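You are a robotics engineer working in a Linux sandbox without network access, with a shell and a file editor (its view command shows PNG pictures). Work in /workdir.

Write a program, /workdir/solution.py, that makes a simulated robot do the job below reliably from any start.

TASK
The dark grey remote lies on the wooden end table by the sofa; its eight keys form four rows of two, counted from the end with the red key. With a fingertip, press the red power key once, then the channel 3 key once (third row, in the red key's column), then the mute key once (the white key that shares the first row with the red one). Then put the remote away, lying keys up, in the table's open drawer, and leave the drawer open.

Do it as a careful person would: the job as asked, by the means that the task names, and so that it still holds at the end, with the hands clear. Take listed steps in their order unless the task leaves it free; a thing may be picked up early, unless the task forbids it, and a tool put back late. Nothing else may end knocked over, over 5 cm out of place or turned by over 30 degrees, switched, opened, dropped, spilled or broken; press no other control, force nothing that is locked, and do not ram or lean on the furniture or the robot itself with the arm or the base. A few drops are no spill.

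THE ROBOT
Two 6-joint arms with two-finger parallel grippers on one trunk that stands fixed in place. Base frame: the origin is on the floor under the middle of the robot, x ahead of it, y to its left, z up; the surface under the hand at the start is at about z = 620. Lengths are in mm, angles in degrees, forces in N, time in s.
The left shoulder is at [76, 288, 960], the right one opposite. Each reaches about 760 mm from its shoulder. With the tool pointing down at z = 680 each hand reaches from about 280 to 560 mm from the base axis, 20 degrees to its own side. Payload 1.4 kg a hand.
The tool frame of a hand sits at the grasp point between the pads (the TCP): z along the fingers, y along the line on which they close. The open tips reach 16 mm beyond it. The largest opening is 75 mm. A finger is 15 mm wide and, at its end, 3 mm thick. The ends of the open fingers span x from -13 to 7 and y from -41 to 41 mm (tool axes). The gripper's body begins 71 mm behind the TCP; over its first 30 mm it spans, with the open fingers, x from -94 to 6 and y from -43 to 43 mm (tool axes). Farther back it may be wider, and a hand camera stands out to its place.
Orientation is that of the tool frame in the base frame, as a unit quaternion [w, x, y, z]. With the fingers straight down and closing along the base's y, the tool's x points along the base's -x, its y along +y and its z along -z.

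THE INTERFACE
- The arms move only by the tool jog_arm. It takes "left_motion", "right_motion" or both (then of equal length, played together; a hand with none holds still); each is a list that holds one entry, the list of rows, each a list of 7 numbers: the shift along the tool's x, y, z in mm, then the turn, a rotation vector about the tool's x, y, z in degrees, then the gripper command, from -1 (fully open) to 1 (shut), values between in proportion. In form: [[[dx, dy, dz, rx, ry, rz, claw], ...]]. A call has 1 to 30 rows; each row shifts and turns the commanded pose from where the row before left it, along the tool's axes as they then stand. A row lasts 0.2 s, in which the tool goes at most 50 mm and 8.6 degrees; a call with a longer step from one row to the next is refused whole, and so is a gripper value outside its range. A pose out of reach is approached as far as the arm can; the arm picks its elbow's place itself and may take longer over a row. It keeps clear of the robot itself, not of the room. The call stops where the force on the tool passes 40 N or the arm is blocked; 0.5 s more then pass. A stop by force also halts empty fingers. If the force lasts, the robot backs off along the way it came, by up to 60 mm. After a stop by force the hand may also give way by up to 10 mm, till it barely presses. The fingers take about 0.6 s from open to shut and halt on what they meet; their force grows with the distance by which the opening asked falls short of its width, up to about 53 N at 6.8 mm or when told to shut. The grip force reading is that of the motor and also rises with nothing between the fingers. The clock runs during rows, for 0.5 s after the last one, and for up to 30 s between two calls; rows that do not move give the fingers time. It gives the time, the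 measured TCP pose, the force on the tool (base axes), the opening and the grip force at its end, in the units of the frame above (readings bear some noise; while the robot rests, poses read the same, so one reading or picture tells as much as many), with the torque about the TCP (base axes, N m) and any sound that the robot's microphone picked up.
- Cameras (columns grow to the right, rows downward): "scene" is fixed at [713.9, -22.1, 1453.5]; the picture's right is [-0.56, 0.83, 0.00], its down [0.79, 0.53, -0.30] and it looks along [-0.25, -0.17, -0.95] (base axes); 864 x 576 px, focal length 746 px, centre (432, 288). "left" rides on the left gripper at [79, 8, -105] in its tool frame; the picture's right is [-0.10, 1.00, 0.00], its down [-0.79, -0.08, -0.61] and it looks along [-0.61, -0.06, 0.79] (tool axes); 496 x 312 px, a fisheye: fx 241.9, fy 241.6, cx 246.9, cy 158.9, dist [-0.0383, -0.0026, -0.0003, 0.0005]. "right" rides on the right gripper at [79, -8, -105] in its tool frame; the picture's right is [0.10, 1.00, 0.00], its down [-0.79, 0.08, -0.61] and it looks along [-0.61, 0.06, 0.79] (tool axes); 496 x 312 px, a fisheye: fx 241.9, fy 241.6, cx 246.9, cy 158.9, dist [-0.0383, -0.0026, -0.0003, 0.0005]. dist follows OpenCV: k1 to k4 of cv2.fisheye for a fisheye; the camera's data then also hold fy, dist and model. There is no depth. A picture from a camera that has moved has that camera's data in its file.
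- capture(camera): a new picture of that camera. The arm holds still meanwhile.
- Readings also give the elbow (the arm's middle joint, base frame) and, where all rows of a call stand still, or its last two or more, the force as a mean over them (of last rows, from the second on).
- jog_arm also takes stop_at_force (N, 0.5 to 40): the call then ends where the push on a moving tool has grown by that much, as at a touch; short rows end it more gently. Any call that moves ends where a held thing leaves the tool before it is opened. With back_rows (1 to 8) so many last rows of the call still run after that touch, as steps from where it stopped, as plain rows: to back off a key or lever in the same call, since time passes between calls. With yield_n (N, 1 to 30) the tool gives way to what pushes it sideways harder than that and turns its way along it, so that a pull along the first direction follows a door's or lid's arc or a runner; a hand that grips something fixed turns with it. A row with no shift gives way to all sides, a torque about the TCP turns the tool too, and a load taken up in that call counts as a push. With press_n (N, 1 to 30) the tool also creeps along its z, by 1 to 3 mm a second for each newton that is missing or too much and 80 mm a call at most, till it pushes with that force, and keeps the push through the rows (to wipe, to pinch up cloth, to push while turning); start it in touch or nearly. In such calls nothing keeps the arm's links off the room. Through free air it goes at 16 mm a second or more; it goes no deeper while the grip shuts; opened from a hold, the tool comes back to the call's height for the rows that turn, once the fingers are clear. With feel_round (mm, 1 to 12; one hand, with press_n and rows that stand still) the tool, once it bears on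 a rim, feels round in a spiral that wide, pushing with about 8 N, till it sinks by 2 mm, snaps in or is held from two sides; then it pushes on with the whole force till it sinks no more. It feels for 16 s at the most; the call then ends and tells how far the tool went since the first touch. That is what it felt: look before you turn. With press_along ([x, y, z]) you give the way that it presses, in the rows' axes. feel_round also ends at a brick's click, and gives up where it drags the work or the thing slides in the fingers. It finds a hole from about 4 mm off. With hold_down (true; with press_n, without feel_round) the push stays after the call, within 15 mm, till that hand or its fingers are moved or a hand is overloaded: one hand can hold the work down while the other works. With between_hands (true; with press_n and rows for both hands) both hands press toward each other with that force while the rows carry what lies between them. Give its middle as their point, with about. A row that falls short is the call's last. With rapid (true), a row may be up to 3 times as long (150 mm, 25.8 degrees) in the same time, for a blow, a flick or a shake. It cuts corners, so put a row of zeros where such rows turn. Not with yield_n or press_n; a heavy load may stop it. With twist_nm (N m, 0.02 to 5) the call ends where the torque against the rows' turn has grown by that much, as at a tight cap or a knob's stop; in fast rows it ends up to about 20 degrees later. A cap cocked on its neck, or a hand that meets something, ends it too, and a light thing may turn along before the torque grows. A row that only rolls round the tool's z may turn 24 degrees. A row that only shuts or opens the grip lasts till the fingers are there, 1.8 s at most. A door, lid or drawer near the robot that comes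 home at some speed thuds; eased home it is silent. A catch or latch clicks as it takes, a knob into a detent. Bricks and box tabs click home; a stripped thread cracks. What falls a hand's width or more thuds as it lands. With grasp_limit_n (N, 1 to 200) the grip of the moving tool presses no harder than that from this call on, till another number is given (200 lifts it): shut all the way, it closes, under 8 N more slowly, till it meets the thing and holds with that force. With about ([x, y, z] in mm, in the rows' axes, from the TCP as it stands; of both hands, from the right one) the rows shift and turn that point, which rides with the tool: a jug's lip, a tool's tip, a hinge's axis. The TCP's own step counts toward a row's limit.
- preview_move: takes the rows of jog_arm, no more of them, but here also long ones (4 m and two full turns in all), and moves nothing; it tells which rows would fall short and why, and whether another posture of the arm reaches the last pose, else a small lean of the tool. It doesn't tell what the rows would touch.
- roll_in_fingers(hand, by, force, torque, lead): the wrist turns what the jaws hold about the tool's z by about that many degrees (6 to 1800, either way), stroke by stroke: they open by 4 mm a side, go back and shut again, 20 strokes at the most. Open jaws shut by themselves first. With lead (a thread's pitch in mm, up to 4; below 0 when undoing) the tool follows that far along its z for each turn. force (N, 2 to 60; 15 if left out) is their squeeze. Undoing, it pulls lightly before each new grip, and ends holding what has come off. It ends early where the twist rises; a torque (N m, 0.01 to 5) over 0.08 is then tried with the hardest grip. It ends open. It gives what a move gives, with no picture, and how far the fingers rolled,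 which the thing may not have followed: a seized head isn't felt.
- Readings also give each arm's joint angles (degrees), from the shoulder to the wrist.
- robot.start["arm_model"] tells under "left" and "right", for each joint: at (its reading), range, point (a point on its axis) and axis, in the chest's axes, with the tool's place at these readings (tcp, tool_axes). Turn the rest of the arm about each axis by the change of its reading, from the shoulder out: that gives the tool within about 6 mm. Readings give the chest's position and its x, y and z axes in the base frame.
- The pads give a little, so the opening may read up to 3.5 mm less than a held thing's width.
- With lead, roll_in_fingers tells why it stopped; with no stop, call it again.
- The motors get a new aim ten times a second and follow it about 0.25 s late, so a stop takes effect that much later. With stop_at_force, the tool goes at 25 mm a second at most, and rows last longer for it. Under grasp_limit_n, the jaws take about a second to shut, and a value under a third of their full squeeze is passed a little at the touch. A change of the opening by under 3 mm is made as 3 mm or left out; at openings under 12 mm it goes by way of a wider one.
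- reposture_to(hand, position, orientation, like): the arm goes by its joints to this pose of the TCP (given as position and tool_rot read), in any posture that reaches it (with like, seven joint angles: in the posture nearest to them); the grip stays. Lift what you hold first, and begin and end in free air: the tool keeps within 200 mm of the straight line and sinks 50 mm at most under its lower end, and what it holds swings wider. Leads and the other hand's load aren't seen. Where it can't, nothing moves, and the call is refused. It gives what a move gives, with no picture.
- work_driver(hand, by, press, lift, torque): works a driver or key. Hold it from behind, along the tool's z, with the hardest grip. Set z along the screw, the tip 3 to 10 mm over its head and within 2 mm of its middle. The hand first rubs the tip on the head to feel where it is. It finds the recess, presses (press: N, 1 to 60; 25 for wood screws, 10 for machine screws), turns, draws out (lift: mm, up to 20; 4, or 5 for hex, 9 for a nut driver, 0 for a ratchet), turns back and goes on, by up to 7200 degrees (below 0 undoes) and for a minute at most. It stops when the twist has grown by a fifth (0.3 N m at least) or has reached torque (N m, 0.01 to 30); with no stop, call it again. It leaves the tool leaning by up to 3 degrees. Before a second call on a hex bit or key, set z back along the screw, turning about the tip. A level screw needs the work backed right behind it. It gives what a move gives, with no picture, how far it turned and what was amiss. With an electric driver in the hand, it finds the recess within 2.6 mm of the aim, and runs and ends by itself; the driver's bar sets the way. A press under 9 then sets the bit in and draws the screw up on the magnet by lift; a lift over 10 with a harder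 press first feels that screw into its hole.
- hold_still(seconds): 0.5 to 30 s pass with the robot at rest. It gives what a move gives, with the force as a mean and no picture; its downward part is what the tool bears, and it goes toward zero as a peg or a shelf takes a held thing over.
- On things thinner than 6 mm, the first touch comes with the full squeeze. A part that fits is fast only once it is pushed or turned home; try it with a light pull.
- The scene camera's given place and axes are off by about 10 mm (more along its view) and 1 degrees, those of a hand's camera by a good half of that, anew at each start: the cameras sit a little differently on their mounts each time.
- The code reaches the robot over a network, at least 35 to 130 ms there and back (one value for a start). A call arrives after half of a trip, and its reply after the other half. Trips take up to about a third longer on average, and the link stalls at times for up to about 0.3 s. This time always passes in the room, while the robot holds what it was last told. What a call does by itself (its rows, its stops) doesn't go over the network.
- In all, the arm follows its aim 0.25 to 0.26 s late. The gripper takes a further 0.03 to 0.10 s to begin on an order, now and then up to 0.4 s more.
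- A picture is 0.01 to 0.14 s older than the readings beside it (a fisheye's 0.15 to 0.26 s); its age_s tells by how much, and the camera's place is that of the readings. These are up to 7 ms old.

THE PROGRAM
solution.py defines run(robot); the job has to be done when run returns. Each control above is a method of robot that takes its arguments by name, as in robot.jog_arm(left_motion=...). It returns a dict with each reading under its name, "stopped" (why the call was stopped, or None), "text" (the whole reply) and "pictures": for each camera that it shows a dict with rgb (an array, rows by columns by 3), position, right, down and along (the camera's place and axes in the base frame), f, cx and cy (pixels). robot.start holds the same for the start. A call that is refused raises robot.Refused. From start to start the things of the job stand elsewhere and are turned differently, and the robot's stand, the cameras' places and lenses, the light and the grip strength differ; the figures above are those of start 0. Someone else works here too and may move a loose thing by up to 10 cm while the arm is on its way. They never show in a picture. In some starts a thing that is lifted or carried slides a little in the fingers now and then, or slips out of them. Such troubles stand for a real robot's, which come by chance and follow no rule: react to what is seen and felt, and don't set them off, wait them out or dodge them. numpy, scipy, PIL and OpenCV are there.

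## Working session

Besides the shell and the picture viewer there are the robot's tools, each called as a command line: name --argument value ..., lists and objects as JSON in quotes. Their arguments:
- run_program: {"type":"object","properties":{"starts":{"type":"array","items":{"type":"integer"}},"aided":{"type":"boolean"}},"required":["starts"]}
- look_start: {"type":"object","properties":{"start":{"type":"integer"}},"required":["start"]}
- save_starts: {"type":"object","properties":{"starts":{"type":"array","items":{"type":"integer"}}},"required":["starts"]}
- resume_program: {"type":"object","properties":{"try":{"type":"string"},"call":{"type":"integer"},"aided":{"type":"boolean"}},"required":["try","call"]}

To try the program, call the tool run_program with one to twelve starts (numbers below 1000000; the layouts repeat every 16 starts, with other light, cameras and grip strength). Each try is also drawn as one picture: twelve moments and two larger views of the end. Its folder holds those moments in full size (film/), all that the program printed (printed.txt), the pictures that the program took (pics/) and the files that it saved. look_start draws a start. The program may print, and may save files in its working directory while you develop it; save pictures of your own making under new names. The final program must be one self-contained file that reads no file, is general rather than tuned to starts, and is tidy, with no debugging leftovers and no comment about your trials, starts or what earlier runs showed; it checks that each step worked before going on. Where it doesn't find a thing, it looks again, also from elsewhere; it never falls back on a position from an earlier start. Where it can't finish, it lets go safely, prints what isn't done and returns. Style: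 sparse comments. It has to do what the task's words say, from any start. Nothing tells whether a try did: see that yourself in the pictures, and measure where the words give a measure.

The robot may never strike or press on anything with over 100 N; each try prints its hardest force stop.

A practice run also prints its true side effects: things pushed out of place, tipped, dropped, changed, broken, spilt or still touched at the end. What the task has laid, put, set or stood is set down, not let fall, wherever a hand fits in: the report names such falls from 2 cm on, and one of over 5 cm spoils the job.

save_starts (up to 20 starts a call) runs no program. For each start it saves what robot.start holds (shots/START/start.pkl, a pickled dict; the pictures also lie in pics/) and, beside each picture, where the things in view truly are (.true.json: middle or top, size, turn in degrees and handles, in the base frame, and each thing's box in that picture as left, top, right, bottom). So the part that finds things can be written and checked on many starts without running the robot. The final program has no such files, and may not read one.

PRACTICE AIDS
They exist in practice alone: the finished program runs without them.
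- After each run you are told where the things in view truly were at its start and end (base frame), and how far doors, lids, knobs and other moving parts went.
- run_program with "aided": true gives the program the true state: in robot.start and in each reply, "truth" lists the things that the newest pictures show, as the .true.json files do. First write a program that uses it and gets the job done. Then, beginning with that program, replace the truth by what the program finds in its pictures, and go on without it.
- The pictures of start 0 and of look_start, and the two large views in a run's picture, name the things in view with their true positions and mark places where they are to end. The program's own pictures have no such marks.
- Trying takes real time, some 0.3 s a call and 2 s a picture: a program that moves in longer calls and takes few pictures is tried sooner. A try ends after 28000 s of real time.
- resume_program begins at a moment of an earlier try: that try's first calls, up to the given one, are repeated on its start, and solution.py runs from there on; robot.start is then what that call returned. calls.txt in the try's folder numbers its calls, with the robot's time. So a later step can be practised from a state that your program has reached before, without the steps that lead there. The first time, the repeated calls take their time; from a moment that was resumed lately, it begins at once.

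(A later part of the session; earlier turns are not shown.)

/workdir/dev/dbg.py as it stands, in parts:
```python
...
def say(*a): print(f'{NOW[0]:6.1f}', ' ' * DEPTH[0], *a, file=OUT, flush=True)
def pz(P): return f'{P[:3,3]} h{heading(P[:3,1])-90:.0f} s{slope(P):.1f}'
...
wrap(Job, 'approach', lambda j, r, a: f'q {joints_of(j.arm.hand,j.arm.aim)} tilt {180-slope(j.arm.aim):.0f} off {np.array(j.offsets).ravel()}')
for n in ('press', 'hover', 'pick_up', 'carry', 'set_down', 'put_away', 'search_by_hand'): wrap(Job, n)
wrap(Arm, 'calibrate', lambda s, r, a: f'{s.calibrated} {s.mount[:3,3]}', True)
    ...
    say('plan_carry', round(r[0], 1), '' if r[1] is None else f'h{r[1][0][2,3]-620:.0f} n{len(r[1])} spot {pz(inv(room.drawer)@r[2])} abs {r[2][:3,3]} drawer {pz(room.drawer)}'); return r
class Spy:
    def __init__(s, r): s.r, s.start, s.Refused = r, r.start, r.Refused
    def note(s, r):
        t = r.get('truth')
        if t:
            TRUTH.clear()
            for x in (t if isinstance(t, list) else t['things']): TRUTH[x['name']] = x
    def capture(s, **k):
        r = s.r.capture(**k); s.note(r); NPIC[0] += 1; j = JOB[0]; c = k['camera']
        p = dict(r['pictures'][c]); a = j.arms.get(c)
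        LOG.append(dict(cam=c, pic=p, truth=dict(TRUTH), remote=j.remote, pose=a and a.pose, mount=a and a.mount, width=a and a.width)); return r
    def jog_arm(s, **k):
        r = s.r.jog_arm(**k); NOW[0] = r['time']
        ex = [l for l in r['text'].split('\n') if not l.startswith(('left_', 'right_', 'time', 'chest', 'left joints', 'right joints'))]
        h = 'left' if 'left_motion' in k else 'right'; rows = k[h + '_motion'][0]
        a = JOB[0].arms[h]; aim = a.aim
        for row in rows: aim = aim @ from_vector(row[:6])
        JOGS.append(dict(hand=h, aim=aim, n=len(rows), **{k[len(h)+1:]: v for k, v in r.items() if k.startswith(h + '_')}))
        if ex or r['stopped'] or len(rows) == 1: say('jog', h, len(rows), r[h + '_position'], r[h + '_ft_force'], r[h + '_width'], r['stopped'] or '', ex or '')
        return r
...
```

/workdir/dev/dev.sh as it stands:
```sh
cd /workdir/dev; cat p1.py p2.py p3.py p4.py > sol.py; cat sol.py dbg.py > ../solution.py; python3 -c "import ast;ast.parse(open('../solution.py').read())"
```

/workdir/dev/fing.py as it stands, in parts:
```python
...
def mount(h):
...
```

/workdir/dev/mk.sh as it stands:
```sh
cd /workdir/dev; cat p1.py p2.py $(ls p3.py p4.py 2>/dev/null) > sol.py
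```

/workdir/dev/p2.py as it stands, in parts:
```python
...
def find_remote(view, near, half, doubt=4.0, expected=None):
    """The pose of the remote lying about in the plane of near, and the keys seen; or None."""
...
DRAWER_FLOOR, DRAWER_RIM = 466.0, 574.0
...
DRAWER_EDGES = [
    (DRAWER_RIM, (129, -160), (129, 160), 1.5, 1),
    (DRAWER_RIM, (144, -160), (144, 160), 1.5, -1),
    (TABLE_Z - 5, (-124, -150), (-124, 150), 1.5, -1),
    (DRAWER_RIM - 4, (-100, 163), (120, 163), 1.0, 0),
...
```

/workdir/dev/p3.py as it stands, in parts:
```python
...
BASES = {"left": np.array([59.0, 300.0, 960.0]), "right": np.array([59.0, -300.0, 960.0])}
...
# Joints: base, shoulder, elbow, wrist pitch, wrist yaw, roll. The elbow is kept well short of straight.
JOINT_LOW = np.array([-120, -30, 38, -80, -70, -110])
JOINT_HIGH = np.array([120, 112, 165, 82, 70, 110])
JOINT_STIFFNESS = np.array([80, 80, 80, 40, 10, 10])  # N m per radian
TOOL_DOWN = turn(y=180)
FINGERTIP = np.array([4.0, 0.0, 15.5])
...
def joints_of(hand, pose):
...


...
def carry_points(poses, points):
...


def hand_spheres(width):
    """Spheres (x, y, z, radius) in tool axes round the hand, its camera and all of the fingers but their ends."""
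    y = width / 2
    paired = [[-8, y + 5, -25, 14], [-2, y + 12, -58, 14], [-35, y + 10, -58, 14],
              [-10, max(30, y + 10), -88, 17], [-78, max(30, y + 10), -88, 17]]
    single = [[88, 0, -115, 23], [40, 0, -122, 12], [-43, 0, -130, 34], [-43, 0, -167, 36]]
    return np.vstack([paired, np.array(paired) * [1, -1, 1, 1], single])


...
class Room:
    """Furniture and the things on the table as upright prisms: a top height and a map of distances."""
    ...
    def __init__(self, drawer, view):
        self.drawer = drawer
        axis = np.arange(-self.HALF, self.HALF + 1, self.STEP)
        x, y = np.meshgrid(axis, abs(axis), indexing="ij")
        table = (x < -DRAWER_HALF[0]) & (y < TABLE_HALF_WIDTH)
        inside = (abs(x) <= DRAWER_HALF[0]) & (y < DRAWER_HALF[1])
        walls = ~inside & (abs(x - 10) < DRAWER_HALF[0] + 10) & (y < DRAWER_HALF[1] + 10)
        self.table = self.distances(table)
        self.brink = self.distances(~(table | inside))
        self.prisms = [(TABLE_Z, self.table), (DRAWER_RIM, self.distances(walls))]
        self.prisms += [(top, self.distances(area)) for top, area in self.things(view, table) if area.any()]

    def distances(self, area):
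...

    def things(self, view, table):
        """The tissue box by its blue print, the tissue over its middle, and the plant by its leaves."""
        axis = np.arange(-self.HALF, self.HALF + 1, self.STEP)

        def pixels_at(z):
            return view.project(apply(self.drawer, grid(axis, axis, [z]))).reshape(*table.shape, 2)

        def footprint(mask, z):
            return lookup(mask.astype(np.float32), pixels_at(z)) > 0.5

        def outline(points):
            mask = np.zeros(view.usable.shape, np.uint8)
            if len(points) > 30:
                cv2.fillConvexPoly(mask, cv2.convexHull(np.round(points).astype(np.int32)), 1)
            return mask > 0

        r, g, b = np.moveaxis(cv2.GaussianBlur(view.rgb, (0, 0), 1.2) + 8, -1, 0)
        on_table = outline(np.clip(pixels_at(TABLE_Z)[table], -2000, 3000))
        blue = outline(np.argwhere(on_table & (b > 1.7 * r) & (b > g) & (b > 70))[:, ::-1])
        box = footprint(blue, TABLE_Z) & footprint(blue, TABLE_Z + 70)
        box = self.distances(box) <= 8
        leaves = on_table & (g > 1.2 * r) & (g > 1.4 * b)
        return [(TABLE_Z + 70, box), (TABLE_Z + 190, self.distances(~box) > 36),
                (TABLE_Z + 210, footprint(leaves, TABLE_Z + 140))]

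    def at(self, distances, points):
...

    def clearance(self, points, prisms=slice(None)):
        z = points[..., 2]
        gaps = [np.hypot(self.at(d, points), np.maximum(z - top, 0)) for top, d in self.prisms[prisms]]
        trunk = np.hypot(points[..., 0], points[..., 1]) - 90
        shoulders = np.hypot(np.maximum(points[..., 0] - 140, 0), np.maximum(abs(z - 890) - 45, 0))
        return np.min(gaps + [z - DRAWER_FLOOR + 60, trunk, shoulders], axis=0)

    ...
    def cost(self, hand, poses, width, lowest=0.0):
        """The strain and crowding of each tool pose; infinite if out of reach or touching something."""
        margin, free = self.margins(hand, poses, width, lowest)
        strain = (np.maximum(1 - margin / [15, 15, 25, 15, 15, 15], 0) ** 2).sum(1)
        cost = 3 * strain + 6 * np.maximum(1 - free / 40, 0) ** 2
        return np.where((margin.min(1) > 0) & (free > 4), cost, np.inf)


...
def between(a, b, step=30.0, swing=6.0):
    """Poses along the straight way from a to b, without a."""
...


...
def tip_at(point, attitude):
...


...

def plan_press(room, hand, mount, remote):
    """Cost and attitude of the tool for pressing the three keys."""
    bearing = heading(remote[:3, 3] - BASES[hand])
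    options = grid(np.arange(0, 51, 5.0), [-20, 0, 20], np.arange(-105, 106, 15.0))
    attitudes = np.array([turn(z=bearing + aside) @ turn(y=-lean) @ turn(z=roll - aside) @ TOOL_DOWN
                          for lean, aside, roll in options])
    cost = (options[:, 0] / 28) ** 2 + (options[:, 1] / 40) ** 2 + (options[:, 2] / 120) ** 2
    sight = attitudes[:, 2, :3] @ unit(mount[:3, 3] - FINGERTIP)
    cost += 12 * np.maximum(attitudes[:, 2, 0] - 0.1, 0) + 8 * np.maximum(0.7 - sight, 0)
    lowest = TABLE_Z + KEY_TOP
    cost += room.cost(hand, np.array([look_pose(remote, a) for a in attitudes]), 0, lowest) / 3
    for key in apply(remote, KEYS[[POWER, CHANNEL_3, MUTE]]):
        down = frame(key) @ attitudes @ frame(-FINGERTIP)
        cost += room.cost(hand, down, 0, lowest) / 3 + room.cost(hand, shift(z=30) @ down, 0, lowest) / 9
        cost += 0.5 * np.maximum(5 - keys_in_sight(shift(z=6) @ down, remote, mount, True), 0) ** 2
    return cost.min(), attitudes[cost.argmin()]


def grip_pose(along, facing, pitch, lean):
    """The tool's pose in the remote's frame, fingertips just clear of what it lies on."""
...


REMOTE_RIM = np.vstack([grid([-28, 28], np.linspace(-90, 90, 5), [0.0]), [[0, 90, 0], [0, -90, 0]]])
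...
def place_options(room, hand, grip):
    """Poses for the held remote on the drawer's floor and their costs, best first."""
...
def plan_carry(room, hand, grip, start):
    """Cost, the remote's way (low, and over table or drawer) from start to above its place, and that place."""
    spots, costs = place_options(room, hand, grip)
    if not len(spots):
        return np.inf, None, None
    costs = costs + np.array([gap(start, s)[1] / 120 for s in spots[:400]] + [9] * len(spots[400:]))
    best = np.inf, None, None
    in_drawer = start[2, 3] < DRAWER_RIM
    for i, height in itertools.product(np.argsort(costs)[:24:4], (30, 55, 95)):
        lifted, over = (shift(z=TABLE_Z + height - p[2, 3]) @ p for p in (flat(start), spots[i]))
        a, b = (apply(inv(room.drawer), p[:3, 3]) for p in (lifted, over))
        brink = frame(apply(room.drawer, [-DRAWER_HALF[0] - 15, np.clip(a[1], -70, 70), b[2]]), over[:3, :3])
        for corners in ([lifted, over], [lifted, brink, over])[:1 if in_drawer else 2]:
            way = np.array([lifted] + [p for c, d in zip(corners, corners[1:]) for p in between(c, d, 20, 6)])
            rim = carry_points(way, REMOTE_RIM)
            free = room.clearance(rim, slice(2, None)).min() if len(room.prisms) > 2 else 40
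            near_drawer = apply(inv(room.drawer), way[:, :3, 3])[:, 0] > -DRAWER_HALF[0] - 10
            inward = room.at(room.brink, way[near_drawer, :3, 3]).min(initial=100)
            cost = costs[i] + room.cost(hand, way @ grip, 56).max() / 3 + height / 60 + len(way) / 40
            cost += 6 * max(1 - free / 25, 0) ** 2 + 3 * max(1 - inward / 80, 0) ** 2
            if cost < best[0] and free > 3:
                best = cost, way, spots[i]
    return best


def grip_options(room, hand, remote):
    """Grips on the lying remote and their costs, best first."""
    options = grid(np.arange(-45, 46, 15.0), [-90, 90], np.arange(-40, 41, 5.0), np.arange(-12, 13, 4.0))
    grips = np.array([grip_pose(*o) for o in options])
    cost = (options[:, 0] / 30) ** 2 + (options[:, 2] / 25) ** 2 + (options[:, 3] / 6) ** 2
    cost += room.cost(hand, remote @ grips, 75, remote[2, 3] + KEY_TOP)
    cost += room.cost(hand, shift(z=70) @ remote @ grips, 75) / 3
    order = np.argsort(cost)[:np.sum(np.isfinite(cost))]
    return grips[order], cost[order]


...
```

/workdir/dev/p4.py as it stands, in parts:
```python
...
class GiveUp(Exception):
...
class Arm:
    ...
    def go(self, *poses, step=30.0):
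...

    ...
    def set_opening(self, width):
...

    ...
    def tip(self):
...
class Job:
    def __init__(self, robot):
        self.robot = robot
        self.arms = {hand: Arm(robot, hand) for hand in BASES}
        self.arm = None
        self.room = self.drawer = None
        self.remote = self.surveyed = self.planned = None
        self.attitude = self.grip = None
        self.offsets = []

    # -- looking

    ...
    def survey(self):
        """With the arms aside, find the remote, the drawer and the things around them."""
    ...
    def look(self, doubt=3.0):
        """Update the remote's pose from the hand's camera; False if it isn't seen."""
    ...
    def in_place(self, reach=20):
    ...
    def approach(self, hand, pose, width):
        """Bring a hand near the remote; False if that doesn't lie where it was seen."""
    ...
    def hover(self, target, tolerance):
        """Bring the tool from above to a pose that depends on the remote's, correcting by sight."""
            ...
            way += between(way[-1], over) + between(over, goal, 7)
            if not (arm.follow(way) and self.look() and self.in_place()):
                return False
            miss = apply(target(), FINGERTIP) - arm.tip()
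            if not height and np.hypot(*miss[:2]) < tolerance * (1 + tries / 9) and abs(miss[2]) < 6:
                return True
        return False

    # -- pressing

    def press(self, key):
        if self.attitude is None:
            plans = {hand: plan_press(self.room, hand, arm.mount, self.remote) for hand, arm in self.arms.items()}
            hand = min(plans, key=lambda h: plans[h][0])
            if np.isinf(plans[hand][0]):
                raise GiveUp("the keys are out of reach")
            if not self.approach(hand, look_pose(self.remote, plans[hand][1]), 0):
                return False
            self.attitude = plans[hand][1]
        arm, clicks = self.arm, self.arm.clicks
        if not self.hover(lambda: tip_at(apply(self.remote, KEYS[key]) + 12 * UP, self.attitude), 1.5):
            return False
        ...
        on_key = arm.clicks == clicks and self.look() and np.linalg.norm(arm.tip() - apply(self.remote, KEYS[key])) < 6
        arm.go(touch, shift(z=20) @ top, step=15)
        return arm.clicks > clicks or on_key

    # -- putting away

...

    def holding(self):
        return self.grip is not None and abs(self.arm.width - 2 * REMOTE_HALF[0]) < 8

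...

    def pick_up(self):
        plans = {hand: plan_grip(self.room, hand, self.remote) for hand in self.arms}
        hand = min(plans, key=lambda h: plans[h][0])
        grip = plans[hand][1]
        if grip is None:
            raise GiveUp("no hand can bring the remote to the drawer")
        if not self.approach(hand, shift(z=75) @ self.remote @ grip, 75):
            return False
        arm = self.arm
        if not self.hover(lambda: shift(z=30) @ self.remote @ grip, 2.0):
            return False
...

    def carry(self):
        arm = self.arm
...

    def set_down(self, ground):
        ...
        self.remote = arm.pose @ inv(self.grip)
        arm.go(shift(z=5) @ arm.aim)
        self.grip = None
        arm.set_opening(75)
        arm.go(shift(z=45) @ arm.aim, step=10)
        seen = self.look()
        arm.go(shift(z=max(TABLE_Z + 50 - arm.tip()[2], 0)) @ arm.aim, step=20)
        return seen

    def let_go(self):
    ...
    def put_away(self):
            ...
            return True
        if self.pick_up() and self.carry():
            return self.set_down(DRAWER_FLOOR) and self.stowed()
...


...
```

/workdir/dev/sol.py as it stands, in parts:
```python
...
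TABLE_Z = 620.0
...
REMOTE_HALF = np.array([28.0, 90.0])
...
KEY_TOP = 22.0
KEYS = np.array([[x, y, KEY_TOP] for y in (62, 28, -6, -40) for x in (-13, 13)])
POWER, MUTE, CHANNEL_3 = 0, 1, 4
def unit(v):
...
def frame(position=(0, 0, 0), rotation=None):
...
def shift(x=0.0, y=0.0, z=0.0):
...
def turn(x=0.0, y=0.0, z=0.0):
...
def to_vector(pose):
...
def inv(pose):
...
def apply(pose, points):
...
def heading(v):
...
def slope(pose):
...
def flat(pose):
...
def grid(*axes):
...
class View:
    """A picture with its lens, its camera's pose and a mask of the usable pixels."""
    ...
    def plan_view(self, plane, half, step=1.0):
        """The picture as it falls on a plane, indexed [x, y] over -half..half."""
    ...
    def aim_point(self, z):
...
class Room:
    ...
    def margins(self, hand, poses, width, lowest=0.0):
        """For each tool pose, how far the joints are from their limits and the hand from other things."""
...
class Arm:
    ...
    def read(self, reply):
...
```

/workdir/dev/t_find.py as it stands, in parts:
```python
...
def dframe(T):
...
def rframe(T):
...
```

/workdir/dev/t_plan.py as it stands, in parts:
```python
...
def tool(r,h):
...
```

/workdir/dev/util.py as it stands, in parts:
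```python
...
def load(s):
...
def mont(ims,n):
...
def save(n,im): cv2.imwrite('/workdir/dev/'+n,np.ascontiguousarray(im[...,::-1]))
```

```bash
cd /workdir/dev; python3 - <<'E'
s=open('p2.py').read()
s=s.replace("(129, -160), (129, 160)","(132, -160), (132, 160)").replace("(144, -160), (144, 160)","(147, -160), (147, 160)").replace("(-124, -150), (-124, 150)","(-121, -150), (-121, 150)")
open('p2.py','w').write(s)
s=open('p3.py').read()
s=s.replace("[-10, max(30, y + 10), -88, 17], [-78, max(30, y + 10), -88, 17]]","[-10, max(36, y + 10), -88, 17], [-80, max(36, y + 10), -88, 17]]")
s=s.replace("box = self.distances(box) <= 8","box = self.distances(box) <= 12").replace("self.distances(~box) > 36","self.distances(~box) > 40")
s=s.replace('''        self.table = self.distances(table)
''','''        self.table, self.edge = self.distances(table), self.distances(~table)
''')
s=s.replace('''    sight = attitudes[:, 2, :3] @ unit(mount[:3, 3] - FINGERTIP)
    cost += 12 * np.maximum(attitudes[:, 2, 0] - 0.1, 0) + 8 * np.maximum(0.7 - sight, 0)
''','''    cost += 12 * np.maximum(attitudes[:, 2, 0] - 0.1, 0) + grazing(attitudes)
''')
s=s.replace('''def plan_press(''','''def grazing(tools):
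    """A cost for the hand's camera looking at the fingertip from too low."""
    return 8 * np.maximum(0.7 - tools[:, 2, :3] @ unit(np.array([75, 0, -120])), 0)


def plan_press(''')
s=s.replace('''            free = room.clearance(rim, slice(2, None)).min() if len(room.prisms) > 2 else 40
''','''            free = room.from_things(rim).min()
''')
s=s.replace('''    def clearance(self, points, prisms=slice(None)):
        z = points[..., 2]
        gaps = [np.hypot(self.at(d, points), np.maximum(z - top, 0)) for top, d in self.prisms[prisms]]
''','''    def gaps(self, prisms, points):
        return [np.hypot(self.at(d, points), np.maximum(points[..., 2] - top, 0)) for top, d in prisms]

    def from_things(self, points):
        return np.min(self.gaps(self.things, points) + [np.full(points.shape[:-1], self.HALF)], axis=0)

    def clearance(self, points):
        z, gaps = points[..., 2], self.gaps(self.furniture + self.things, points)
''')
s=s.replace('''        self.prisms = [(TABLE_Z, self.table), (DRAWER_RIM, self.distances(walls))]
        self.prisms += [(top, self.distances(area)) for top, area in self.things(view, table) if area.any()]
''','''        self.furniture = [(TABLE_Z, self.table), (DRAWER_RIM, self.distances(walls))]
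        self.things = [(top, self.distances(area)) for top, area in self.find_things(view, table) if area.any()]
''').replace("    def things(self, view, table):","    def find_things(self, view, table):")
a=s.index("def grip_options(")
s=s[:a]+'''def rank_contacts(room, hand, remote, contacts, cost, width):
    """The tool poses in the remote's frame that can be reached, with their costs, best first."""
    contacts = np.array(contacts)
    cost = cost + grazing(contacts) / 2 + room.cost(hand, remote @ contacts, width, remote[2, 3] + KEY_TOP)
    cost += room.cost(hand, shift(z=70) @ remote @ contacts, width) / 3
    order = np.argsort(cost)[:np.sum(np.isfinite(cost))]
    return list(zip(contacts[order], cost[order]))


def grips(room, hand, remote, span):
    options = grid(np.linspace(-span, span, 5), [-90, 90], np.arange(-42, 43, 7.0), np.arange(-8, 9, 4.0))
    cost = (options[:, 0] / (0.7 * span)) ** 2 + (options[:, 2] / 25) ** 2 + (options[:, 3] / 5) ** 2
    return rank_contacts(room, hand, remote, [grip_pose(*o) for o in options], cost, 75)


def hooks(room, hand, remote):
    """Poses of the shut fingers behind the remote's far side."""
    side = np.sign(remote[:3, 0] @ (remote[:3, 3] - BASES[hand]))
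    options = grid([-90, 90], np.arange(-30, 31, 10.0), np.arange(0, 31, 5.0))
    poses = [tip_at([side * (40 + 0.3 * lean), 0, 6], turn(y=-side * lean) @ turn(x=pitch) @ turn(z=facing) @ TOOL_DOWN)
             for facing, pitch, lean in options]
    return rank_contacts(room, hand, remote, poses, 2 + (options[:, 1] / 20) ** 2 + (options[:, 2] / 25) ** 2, 0)


def plan_grip(room, hand, remote):
    """Cost and grip, in the remote's frame, by which the remote can be taken and laid in the drawer."""
    best = np.inf, None
    for grip, cost in grips(room, hand, remote, 40):
        if cost + 1 >= best[0]:
            break
        if cost + 1 + place_options(room, hand, grip)[1].min(initial=np.inf) < best[0]:
            total = cost + plan_carry(room, hand, grip, remote)[0]
            if total < best[0]:
                best = total, grip
    return best


def key_reach(hand, remotes):
    keys = carry_points(remotes, KEYS[[POWER, MUTE, CHANNEL_3]])
    return np.linalg.norm((keys - BASES[hand])[..., :2], axis=-1).max(1)


def lying_cost(room, hand, remotes):
    """How awkwardly the remote would lie: far off, near the table's edge or close to other things."""
    inside = room.at(room.edge, carry_points(remotes, KEYS)).min(1)
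    free = room.from_things(carry_points(remotes, REMOTE_RIM)).min(1)
    cost = np.maximum(key_reach(hand, remotes) - 470, 0) / 6
    cost += 6 * np.maximum(1 - inside / 45, 0) ** 2 + 6 * np.maximum(1 - free / 70, 0) ** 2
    return np.where((inside > 12) & (room.at(room.edge, remotes[:, :3, 3]) > 45), cost, np.inf)


def plan_slide(room, hand, remote):
    """Cost, contact, opening and move (in the remote's frame) that slide the remote nearer on the table."""
    steps = np.arange(-180, 181, 20.0)
    gripped = np.array([shift(x, y) @ turn(z=yaw) for x, y, yaw in grid(steps, steps, np.arange(-90, 91, 15.0))])
    pulled = np.array([shift(x, x * skew) for x, skew in grid(np.arange(-100, 101, 10.0), [-0.3, 0, 0.3])])
    start = flat(shift(z=TABLE_Z - remote[2, 3]) @ remote)
    near_enough = key_reach(hand, start[None])[0] - 20
    free_now = room.from_things(apply(start, REMOTE_RIM)).min()
    best = np.inf, None, None, None
    for contacts, moves, width in ((grips(room, hand, start, 66), gripped, 75), (hooks(room, hand, start), pulled, 0)):
        moves = moves[key_reach(hand, start @ moves) < near_enough]
        lying = lying_cost(room, hand, start @ moves) + np.linalg.norm(moves[:, :2, 3], axis=1) / 120
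        lying += 2 * (1 - moves[:, 0, 0])
        for contact, cost in contacts[:12]:
            total = cost + lying + room.cost(hand, start @ moves @ contact, width, TABLE_Z + KEY_TOP) / 2
            for i in np.argsort(total)[:15]:
                if total[i] >= best[0]:
                    break
                way = np.array(between(start, start @ moves[i], 15))
                clear = room.from_things(carry_points(way, REMOTE_RIM)).min() >= min(10, free_now)
                if clear and np.isfinite(room.cost(hand, way @ contact, width, TABLE_Z + KEY_TOP).max()):
                    best = total[i], contact, width, moves[i]
    return best
'''
open('p3.py','w').write(s)
E
sh mk.sh; cat > t_slide.py <<'E'
from t_plan import *
def getroom(s):
    d,T=load(s); v=View(d['pictures']['scene']); R=rframe(T); f=find_remote(v,frame(v.aim_point(TABLE_Z)),500,doubt=1.)
    v.pose=R@inv(flat(f[0]))@v.pose
    return d,v,Room(dframe(T),v),R
def gs(G): return f'at {G[:2,3]} pitch {np.degrees(np.arcsin(G[2,0])):.0f} lean {np.degrees(np.arcsin(G[2,1])):.0f}'
if __name__=='__main__':
  ims=[]
  for s in range(16):
    d,v,room,R=getroom(s); poses=[R]
    for it in range(4):
        reach={h:key_reach(h,R[None])[0] for h in BASES}
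        if min(reach.values())<535: break
        t0=time.time(); P={h:plan_slide(room,h,R) for h in BASES}; h=min(P,key=lambda h:P[h][0]); c,G,w,m=P[h]
        if G is None: print(s,'no slide',reach); break
        print(s,h,f'reach {reach[h]:.0f} cost {c:.1f} w{w}',gs(G),'move',to_vector(m)[[0,1,5]],'q',joints_of(h,R@G)[2:].round(),f'{time.time()-t0:.1f}s'); R=R@m; poses.append(R)
    for h in BASES:
        t0=time.time()
        M=inv(tool(d,h))@View(d['pictures'][h]).pose
        c,a=plan_press(room,h,M,R); g,G=plan_grip(room,h,R)
        o=f'   {s} {h[0]} reach {key_reach(h,R[None])[0]:.0f} press {c:.1f}'
        if c<99: o+=f' tilt {180-slope(a):.0f}'
        if g<99:
            cc,way,spot=plan_carry(room,h,G,R); sp=inv(room.drawer)@spot
            o+=f' | grip {g:.1f} {gs(G)} carry {cc:.1f} h{way[0][2,3]-620:.0f} n{len(way)} spot {sp[:2,3]} {heading(sp[:3,1]):.0f} elbow {joints_of(h,spot@G)[2]:.0f}'
        if c<5 or g<12: print(o,f'{time.time()-t0:.1f}s')
    if len(poses)>1:
        im,_=v.plan_view(room.drawer@shift(z=620),600,2); im=im.astype(np.uint8).copy()
        for i,P in enumerate(poses):
            pts=apply(inv(room.drawer)@P,[[-28,-90,0],[28,-90,0],[28,90,0],[-28,90,0]])[:,1::-1]
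            cv2.polylines(im,[((pts+600)/2).astype(np.int32)],True,[(255,0,0),(255,255,0),(0,255,0),(0,255,255),(0,0,255)][i],1)
        ims.append(im[60:330,150:450])
  save('h.jpg',mont(ims,4))
E
python3 t_slide.py
```

```text
0 right reach 619 cost 12.3 w75 at [ 2.1 68.8] pitch -14 lean -8 move [ 80. 120.   0.] q [ 42.  37.  -0. -32.] 0.3s
   0 r reach 475 press 1.0 tilt 15 | grip 1.3 at [0.  0.9] pitch -7 lean -0 carry 0.8 h30 n10 spot [-15.  -0.] 90 elbow 81 0.2s
   1 l reach 511 press 0.7 tilt 10 | grip 1.8 at [ 0.  -0.9] pitch -7 lean 0 carry 0.9 h30 n11 spot [-0.  0.] 90 elbow 59 0.2s
   1 r reach 633 press 4.7 tilt 35 0.1s
2 left reach 645 cost 10.3 w75 at [  0.  -37.6] pitch -21 lean 0 move [ -20. -100.   90.] q [54. 25. -1. -3.] 0.3s
   2 l reach 496 press 0.2 tilt 10 | grip 0.9 at [ 0. -1.] pitch -0 lean 0 carry 0.9 h30 n14 spot [0. 0.] -105 elbow 69 0.3s
3 right reach 577 cost 20.6 w0 at [41.2  4. ] pitch -0 lean -30 move [-40.  -0.   0.] q [ 57.  11.  -2. -94.] 0.2s
3 right reach 537 cost 8.9 w75 at [-1.1 35.8] pitch -14 lean 4 move [-80.   0.  90.] q [49. 44. 14. 84.] 0.3s
   3 r reach 461 press 0.7 tilt 10 | grip 3.4 at [1.1 0.9] pitch -7 lean -4 carry 0.8 h30 n11 spot [ 0. -0.] 75 elbow 81 0.2s
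   4 l reach 450 press 0.3 tilt 15 | grip 0.9 at [ 0. -1.] pitch -0 lean 0 carry 0.9 h30 n12 spot [15.  0.] 90 elbow 118 0.2s
   5 l reach 374 press 0.2 tilt 0 | grip 1.4 at [0.  0.9] pitch -7 lean -0 carry 1.3 h30 n16 spot [ 0. -0.] -60 elbow 98 0.3s
6 right reach 650 cost 8.3 w75 at [  0.  -39.4] pitch -28 lean 0 move [ 120. -140.   60.] q [48. 28. 19. 40.] 0.3s
   6 r reach 471 press 0.7 tilt 5 | grip 3.9 at [ -1.1 -22.8] pitch -14 lean -4 carry 1.3 h30 n11 spot [  0. -15.] -120 elbow 90 0.2s
7 right reach 586 cost 6.7 w75 at [  1.  -37.6] pitch -21 lean 4 move [160. -20.  90.] q [50. 39. 19. 73.] 0.4s
   7 r reach 456 press 0.4 tilt 0 | grip 1.0 at [ 0.  -0.9] pitch -7 lean 0 carry 0.8 h30 n11 spot [ 0. -0.] -105 elbow 82 0.2s
8 right reach 609 cost 2.5 w75 at [  0.  -35.8] pitch -14 lean 0 move [  20. -160.    0.] q [ 55.  33.  -5. -20.] 0.3s
   8 r reach 469 press 0.2 tilt 5 | grip 0.8 at [0. 1.] pitch -0 lean 0 carry 0.8 h30 n11 spot [ 0. -0.] -90 elbow 69 0.2s
   9 l reach 291 press 0.1 tilt 0 | grip 7.3 at [1.1 0.9] pitch -7 lean -4 carry 6.6 h30 n18 spot [  0. -60.] -30 elbow 42 1.2s
   10 l reach 303 press 0.1 tilt 5 | grip 7.1 at [1.1 0.9] pitch -7 lean -4 carry 6.4 h30 n17 spot [  0. -60.] -30 elbow 42 2.3s
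   10 r reach 676 press 4.6 tilt 45 | grip 19.3 at [-1.7 49.6] pitch -41 lean 8 carry 5.4 h30 n16 spot [-30. -30.] -90 elbow 75 0.3s
   11 l reach 390 press 0.2 tilt 10 | grip 1.6 at [0.  0.9] pitch -7 lean -0 carry 1.5 h30 n14 spot [0. 0.] -60 elbow 91 0.7s
   12 l reach 458 press 0.4 tilt 15 | grip 1.3 at [0. 1.] pitch -0 lean 0 carry 0.9 h30 n11 spot [ 0. -0.] 75 elbow 97 0.4s
13 right reach 663 cost 4.9 w75 at [  0.  -39.4] pitch -28 lean 0 move [ 160. -180.   15.] q [57. 17. 10. 19.] 0.3s
   13 r reach 455 press 0.2 tilt 0 | grip 0.9 at [0. 1.] pitch -0 lean 0 carry 0.9 h30 n12 spot [ 0. -0.] -105 elbow 69 0.2s
   14 l reach 304 press 0.0 tilt 0 | grip 6.9 at [1.1 0.9] pitch -7 lean -4 carry 6.2 h30 n16 spot [  0. -60.] -30 elbow 42 3.0s
   14 r reach 638 press 2.4 tilt 35 | grip 10.4 at [ 0.  28.1] pitch -35 lean -0 carry 4.2 h30 n17 spot [ 0. 30.] -60 elbow 53 0.3s
   15 l reach 447 press 0.2 tilt 0 | grip 8.1 at [-1.1  1. ] pitch -0 lean -4 carry 7.5 h30 n22 spot [  0. -75.] 165 elbow 45 1.4s
```

View /workdir/dev/h.jpg

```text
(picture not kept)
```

```bash
cd /workdir/dev; cat > t_g.py <<'E'
from t_slide import *
for s in (9,15):
    d,v,room,R=getroom(s); h='left'
    for facing in (-90,90):
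      for pitch in (-28,-21,-14,-7,0,7,14,21,28):
        G=grip_pose(0,facing,pitch,0); c=room.cost(h,(R@G)[None],75,642)[0]
        if not np.isfinite(c): continue
        sp,pc=place_options(room,h,G)
        if not len(sp): print(s,facing,pitch,round(c,1),'no place'); continue
        m,f=room.margins(h,(sp[0]@G)[None],70,466); m2,f2=room.margins(h,(shift(z=194)@sp[0]@G)[None],56); x=inv(room.drawer)@sp[0]
        print(s,facing,pitch,'pick',round(c,1),joints_of(h,R@G).round(),'place',round(pc[0],1),x[:2,3],joints_of(h,sp[0]@G).round(),f,f2,'carry',round(plan_carry(room,h,G,R)[0],1))
E
python3 t_g.py
```

```text
9 -90 -28 pick 0.3 [ -1.  51. 148. -46.  -7. -14.] place 3.4 [-15.   0.] [-32. 101.  52.  -1.  -1.  -2.] [17.4] [105.9] carry 4.9
9 -90 -21 pick 0.0 [  1.  49. 142. -31.  -5. -13.] place 5.1 [  0. -30.] [-35. 103.  45.  12.   4.  10.] [14.5] [118.9] carry 6.6
9 -90 -14 pick 0.0 [  2.  49. 135. -17.  -3. -13.] place 9.4 [  0. -60.] [-37. 104.  40.  23.   5.  22.] [4.5] [130.5] carry 11.1
9 -90 -7 0.0 no place
9 -90 0 pick 0.3 [  4.  54. 118.   7.  -0. -11.] place 7.9 [  0. -75.] [ -33.  103.   46.   32.   -0. -108.] [21.1] [130.1] carry 10.1
9 -90 7 pick 3.6 [  4.  58. 109.  19.   1. -10.] place 8.3 [  0. -75.] [ -31.  102.   49.   27.    7. -106.] [9.5] [121.9] carry 10.7
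15 90 -14 0.1 no place
15 90 -7 0.0 no place
15 90 0 0.0 no place
15 90 7 0.0 no place
15 90 14 0.0 no place
15 90 21 0.0 no place
15 90 28 pick 0.1 [-11.  54. 124. -26.  -2.  -3.] place 5.8 [  0. -30.] [-26. 102.  50.   2.   9.  17.] [7.4] [101.9] carry 6.9
```

```bash
cd /workdir/dev; grep -h "out of reach" ../runs/008_start31/out.txt | cut -c60-520; python3 - <<'E'
s=open('p3.py').read()
s=s.replace("JOINT_LOW = np.array([-120, -30, 38, -80, -70, -110])","JOINT_LOW = np.array([-120, -30, 33, -80, -70, -110])")
s=s.replace("margin / [15, 15, 25, 15, 15, 15]","margin / [15, 12, 30, 15, 15, 15]")
s=s.replace("strain = (np.maximum(1 - margin / [15, 12, 30, 15, 15, 15], 0) ** 2).sum(1)\n        cost = 3 * strain +","strain = np.maximum(1 - margin / [15, 12, 30, 15, 15, 15], 0) ** 2 @ [3, 3, 8, 3, 3, 3]\n        cost = strain +")
s=s.replace("(options[:, 2] / 25) ** 2 + (options[:, 3] / 5) ** 2","(options[:, 2] / 30) ** 2 + (options[:, 3] / 5) ** 2").replace("grazing(contacts) / 2","grazing(contacts) / 3")
open('p3.py','w').write(s)

s=open('p4.py').read()
a=s.index("    def pick_up(self):"); b=s.index("    def carry(self):")
s=s[:a]+'''    def pick_up(self):
        plans = {hand: plan_grip(self.room, hand, self.remote) for hand in self.arms}
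        hand = min(plans, key=lambda h: plans[h][0])
        if plans[hand][1] is None:
            raise GiveUp("no hand can bring the remote to the drawer")
        if not (self.reach_down(hand, plans[hand][1], 75) and self.take_hold()):
            return False
        return self.arm.go(shift(z=35) @ self.arm.aim, step=10) and self.feel_grip()

'''+s[b:]
s=s.replace('''    # -- pressing
''','''    # -- taking hold

    def reach_down(self, hand, contact, width):
        """Lower the fingers beside the remote to a pose given in its frame."""
        if not (self.approach(hand, shift(z=75) @ self.remote @ contact, width)
                and self.hover(lambda: shift(z=30) @ self.remote @ contact, 2.0)):
            return False
        arm = self.arm
        for _ in range(4):
            height = (arm.pose - self.remote @ contact)[2, 3]
            if height < 2:
                return True
            if not arm.go(shift(z=-height) @ arm.aim, step=5) or self.look() and not self.in_place():
                return False
        return False

    def take_hold(self):
        self.grip = inv(self.remote) @ self.arm.pose
        self.arm.set_opening(0)
        return self.feel_grip()

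    def holding(self):
        return self.grip is not None and abs(self.arm.width - 2 * REMOTE_HALF[0]) < 8

    def feel_grip(self):
        """Check that the remote is still held, and see how it sits in the fingers."""
        if not self.holding():
            return False
        self.remote = self.arm.pose @ inv(self.grip)
        if self.look(doubt=20.0):
            self.grip = inv(self.remote) @ self.arm.pose
        return True

    def release(self):
        arm, self.grip = self.arm, None
        arm.set_opening(75)
        arm.go(shift(z=45) @ arm.aim, step=10)
        seen = self.look()
        arm.go(shift(z=max(TABLE_Z + 50 - arm.tip()[2], 0)) @ arm.aim, step=20)
        return seen

    def slide_nearer(self):
        """Slide a far remote over the table to where the arm is firm and sees well; False if there is no way."""
        plans = {hand: plan_slide(self.room, hand, self.remote) for hand in self.arms}
        hand = min(plans, key=lambda h: plans[h][0])
        _, contact, width, move = plans[hand]
        if contact is None:
            return False
        if self.reach_down(hand, contact, width) and (width == 0 or self.take_hold()):
            arm, start = self.arm, flat(self.remote)
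            slack = unit(move[:3, 3]) * 10 * (width == 0)
            held = inv(start) @ shift(z=2) @ arm.pose
            arm.go(*[p @ held for p in between(start, start @ frame(slack) @ move, 12, 4)])
            self.remote = flat(arm.pose @ inv(held))
        if self.grip is not None:
            self.release()
        return True

    def bring_in_reach(self):
        for _ in range(4):
            near = min(key_reach(hand, self.remote[None])[0] for hand in self.arms) < EASY_REACH
            if near or self.remote[2, 3] < DRAWER_RIM or not self.slide_nearer():
                return
            self.remote = None
            self.survey()

    # -- pressing
''')
a=s.index("    def holding(self):",s.index("# -- putting away")); b=s.index("    def pick_up(self):")
s=s[:a]+s[b:]
s=s.replace('''        if self.attitude is None:
            plans''','''        if self.attitude is None:
            self.bring_in_reach()
            plans''')
s=s.replace('''        arm.go(touch, shift(z=20) @ top, step=15)''','''        arm.go(shift(z=12) @ touch, shift(z=20) @ top, step=45)''')
s=s.replace('''        arm.go(shift(z=5) @ arm.aim)
        self.grip = None
        arm.set_opening(75)
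        arm.go(shift(z=45) @ arm.aim, step=10)
        seen = self.look()
        arm.go(shift(z=max(TABLE_Z + 50 - arm.tip()[2], 0)) @ arm.aim, step=20)
        return seen
''','''        arm.go(shift(z=5) @ arm.aim)
        return self.release()
''')
s=s.replace('''            self.grip = None
            self.arm.set_opening(75)
            self.arm.go(shift(z=max(TABLE_Z + 50 - self.arm.tip()[2], 0)) @ self.arm.aim, step=20)
''','''            self.release()
''')
s=s.replace('''        if self.pick_up() and self.carry():''','''        self.bring_in_reach()
        if self.pick_up() and self.carry():''')
open('p4.py','w').write(s)
s=open('p3.py').read()
s=s.replace("TOOL_DOWN = turn","EASY_REACH = 535.0\nTOOL_DOWN = turn",1)
open('p3.py','w').write(s)
s=open('dbg.py').read()
s=s.replace("('press', 'hover',","('slide_nearer', 'reach_down', 'press', 'hover',")
s=s.replace("class Spy:","""_ps = plan_slide
def plan_slide(room, hand, remote):
    r = c, G, w, m = _ps(room, hand, remote)
    say('plan_slide', hand, round(c, 1), '' if G is None else f'w{w} at {G[:2,3]} pitch {np.degrees(np.arcsin(G[2,0])):.0f} lean {np.degrees(np.arcsin(G[2,1])):.0f} to {pz(remote@m)}'); return r
class Spy:""")
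open('dbg.py','w').write(s)
E
sh dev.sh; python3 t_slide.py | grep -E "^ +(9|10|14|15) l|^[0-9]"
```

```text
55.4  ['left hand out of reach, approached as far as the arm can: row 1 (row 1: joint 2 at its end (1 is at the shoulder); short by 6.0 mm and 0.0 degrees)']
 75.0  ['left hand out of reach, approached as far as the arm can: row 1 (row 1: the arm is stretched; short by 0.0 mm and 3.0 degrees)']
0 right reach 619 cost 12.9 w75 at [ 2.1 70.6] pitch -21 lean -8 move [ 80. 120. -15.] q [ 60.  21.  -5. -33.] 0.3s
2 left reach 645 cost 10.3 w75 at [  0.  -37.6] pitch -21 lean 0 move [ -20. -100.   90.] q [54. 25. -1. -3.] 0.3s
3 right reach 577 cost 20.8 w0 at [41.2  4. ] pitch -0 lean -30 move [-40.  -0.   0.] q [ 57.  11.  -2. -94.] 0.2s
3 right reach 537 cost 10.2 w75 at [-1.   4.6] pitch -21 lean 4 move [-80.   0.  90.] q [49. 43. 20. 82.] 0.4s
6 right reach 650 cost 7.9 w75 at [  0.  -72.4] pitch -28 lean 0 move [ 120. -140.   75.] q [62. 21. 20. 42.] 0.3s
7 right reach 586 cost 6.8 w75 at [  1.  -39.4] pitch -28 lean 4 move [160. -20.  90.] q [54. 35. 26. 75.] 0.4s
8 right reach 609 cost 2.6 w75 at [  0.  -37.6] pitch -21 lean 0 move [  20. -160.    0.] q [ 70.  18.  -8. -20.] 0.3s
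   9 l reach 291 press 0.2 tilt 0 | grip 8.2 at [2.2 0.9] pitch -7 lean -8 carry 5.6 h30 n18 spot [  0. -60.] -30 elbow 54 1.3s
   10 l reach 303 press 0.1 tilt 5 | grip 7.6 at [  0.  -13.6] pitch -28 lean -0 carry 5.6 h30 n20 spot [  0. -30.] -135 elbow 49 3.0s
13 right reach 663 cost 4.4 w75 at [  0.  -39.4] pitch -28 lean 0 move [ 160. -180.   15.] q [57. 17. 10. 19.] 0.3s
   14 l reach 304 press 0.0 tilt 0 | grip 7.0 at [0.  6.4] pitch -28 lean -0 carry 5.5 h30 n18 spot [-15.   0.] -120 elbow 52 3.6s
   15 l reach 447 press 0.2 tilt 0 | grip 8.9 at [ 0.  -6.4] pitch -28 lean 0 carry 7.4 h30 n11 spot [  0. -30.] 45 elbow 50 1.6s
```

```bash
cd /workdir/dev; python3 - <<'E'
s=open('p3.py').read()
s=s.replace('''def grips(room, hand, remote, span):
    options = grid(np.linspace(-span, span, 5), [-90, 90], np.arange(-42, 43, 7.0), np.arange(-8, 9, 4.0))
    cost = (options[:, 0] / (0.7 * span)) ** 2 + (options[:, 2] / 30) ** 2 + (options[:, 3] / 5) ** 2
''','''def grips(room, hand, remote, span, lean):
    """Grips across the remote, up to span from its middle and leaning to its side by up to lean."""
    options = grid(np.linspace(-span, span, 5), [-90, 90], np.arange(-42, 43, 7.0), np.arange(-lean, lean + 1, 4.0))
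    cost = (options[:, 0] / (0.7 * span)) ** 2 + (options[:, 2] / 30) ** 2 + 2 * (options[:, 3] / lean) ** 2
''').replace("grips(room, hand, remote, 40)","grips(room, hand, remote, 40, 4)").replace("grips(room, hand, start, 66)","grips(room, hand, start, 66, 8)")
open('p3.py','w').write(s)
E
sh dev.sh; python3 t_slide.py | grep -E "grip [0-9]\.|^[0-9]" | cut -c1-150
```

```text
0 right reach 619 cost 12.3 w75 at [ 2.1 70.6] pitch -21 lean -8 move [ 80. 120. -15.] q [ 60.  21.  -5. -33.] 0.2s
   0 r reach 473 press 0.6 tilt 10 | grip 1.9 at [0.  0.9] pitch -7 lean -0 carry 0.8 h30 n10 spot [ 0. -0.] 75 elbow 82 0.2s
   1 l reach 511 press 0.7 tilt 10 | grip 1.7 at [ 0.  -2.8] pitch -14 lean 0 carry 0.9 h30 n10 spot [-30.  15.] 90 elbow 66 0.2s
2 left reach 645 cost 10.3 w75 at [  0.  -37.6] pitch -21 lean 0 move [ -20. -100.   90.] q [54. 25. -1. -3.] 0.3s
   2 l reach 496 press 0.2 tilt 10 | grip 0.9 at [ 0. -1.] pitch -0 lean 0 carry 0.9 h30 n14 spot [0. 0.] -105 elbow 69 0.3s
3 right reach 577 cost 20.8 w0 at [41.2  4. ] pitch -0 lean -30 move [-40.  -0.   0.] q [ 57.  11.  -2. -94.] 0.2s
3 right reach 537 cost 9.7 w75 at [-2.1 35.8] pitch -14 lean 8 move [-80.   0.  90.] q [60. 34. 13. 84.] 0.3s
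   3 r reach 461 press 0.7 tilt 10 | grip 4.1 at [ 0.  22.8] pitch -14 lean -0 carry 1.1 h30 n11 spot [  0. -15.] 60 elbow 92 0.2s
   4 l reach 450 press 0.3 tilt 15 | grip 1.2 at [ 0.  -2.9] pitch 7 lean 0 carry 1.1 h30 n12 spot [15.  0.] 90 elbow 115 0.2s
   5 l reach 374 press 0.2 tilt 0 | grip 1.3 at [0.  0.9] pitch -7 lean -0 carry 1.3 h30 n16 spot [ 0. -0.] -60 elbow 98 0.4s
6 right reach 650 cost 7.9 w75 at [  0.  -72.4] pitch -28 lean 0 move [ 120. -140.   75.] q [62. 21. 20. 42.] 0.3s
   6 r reach 466 press 0.4 tilt 15 | grip 4.7 at [ 0. 41.] pitch -0 lean 0 carry 1.1 h30 n11 spot [15. 15.] -90 elbow 58 0.2s
7 right reach 586 cost 6.7 w75 at [  1.  -39.4] pitch -28 lean 4 move [160. -20.  90.] q [54. 35. 26. 75.] 0.4s
   7 r reach 456 press 0.4 tilt 0 | grip 1.0 at [ 0.  -0.9] pitch -7 lean 0 carry 0.8 h30 n11 spot [ 0. -0.] -105 elbow 82 0.2s
8 right reach 609 cost 2.6 w75 at [  0.  -37.6] pitch -21 lean 0 move [  20. -160.    0.] q [ 70.  18.  -8. -20.] 0.3s
   8 r reach 469 press 0.2 tilt 5 | grip 0.8 at [0. 1.] pitch -0 lean 0 carry 0.8 h30 n11 spot [ 0. -0.] -90 elbow 69 0.2s
   9 l reach 291 press 0.2 tilt 0 | grip 8.5 at [  0.  -13.6] pitch -28 lean -0 carry 5.5 h30 n18 spot [  0. -30.] -135 elbow 49 0.8s
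   10 l reach 303 press 0.1 tilt 5 | grip 7.6 at [  0.  -13.6] pitch -28 lean -0 carry 5.6 h30 n20 spot [  0. -30.] -135 elbow 49 1.6s
   11 l reach 390 press 0.2 tilt 10 | grip 1.6 at [0.  0.9] pitch -7 lean -0 carry 1.5 h30 n14 spot [0. 0.] -60 elbow 91 0.6s
   12 l reach 458 press 0.4 tilt 15 | grip 1.4 at [ 0.  -2.8] pitch -14 lean 0 carry 1.0 h30 n12 spot [15. 15.] 75 elbow 107 0.4s
13 right reach 663 cost 4.4 w75 at [  0.  -39.4] pitch -28 lean 0 move [ 160. -180.   15.] q [57. 17. 10. 19.] 0.3s
   13 r reach 455 press 0.2 tilt 0 | grip 0.9 at [0. 1.] pitch -0 lean 0 carry 0.9 h30 n12 spot [ 0. -0.] -105 elbow 69 0.2s
   14 l reach 304 press 0.0 tilt 0 | grip 7.0 at [0.  6.4] pitch -28 lean -0 carry 5.5 h30 n18 spot [-15.   0.] -120 elbow 52 2.1s
   15 l reach 447 press 0.2 tilt 0 | grip 8.9 at [ 0.  -6.4] pitch -28 lean 0 carry 7.4 h30 n11 spot [  0. -30.] 45 elbow 50 0.9s
```

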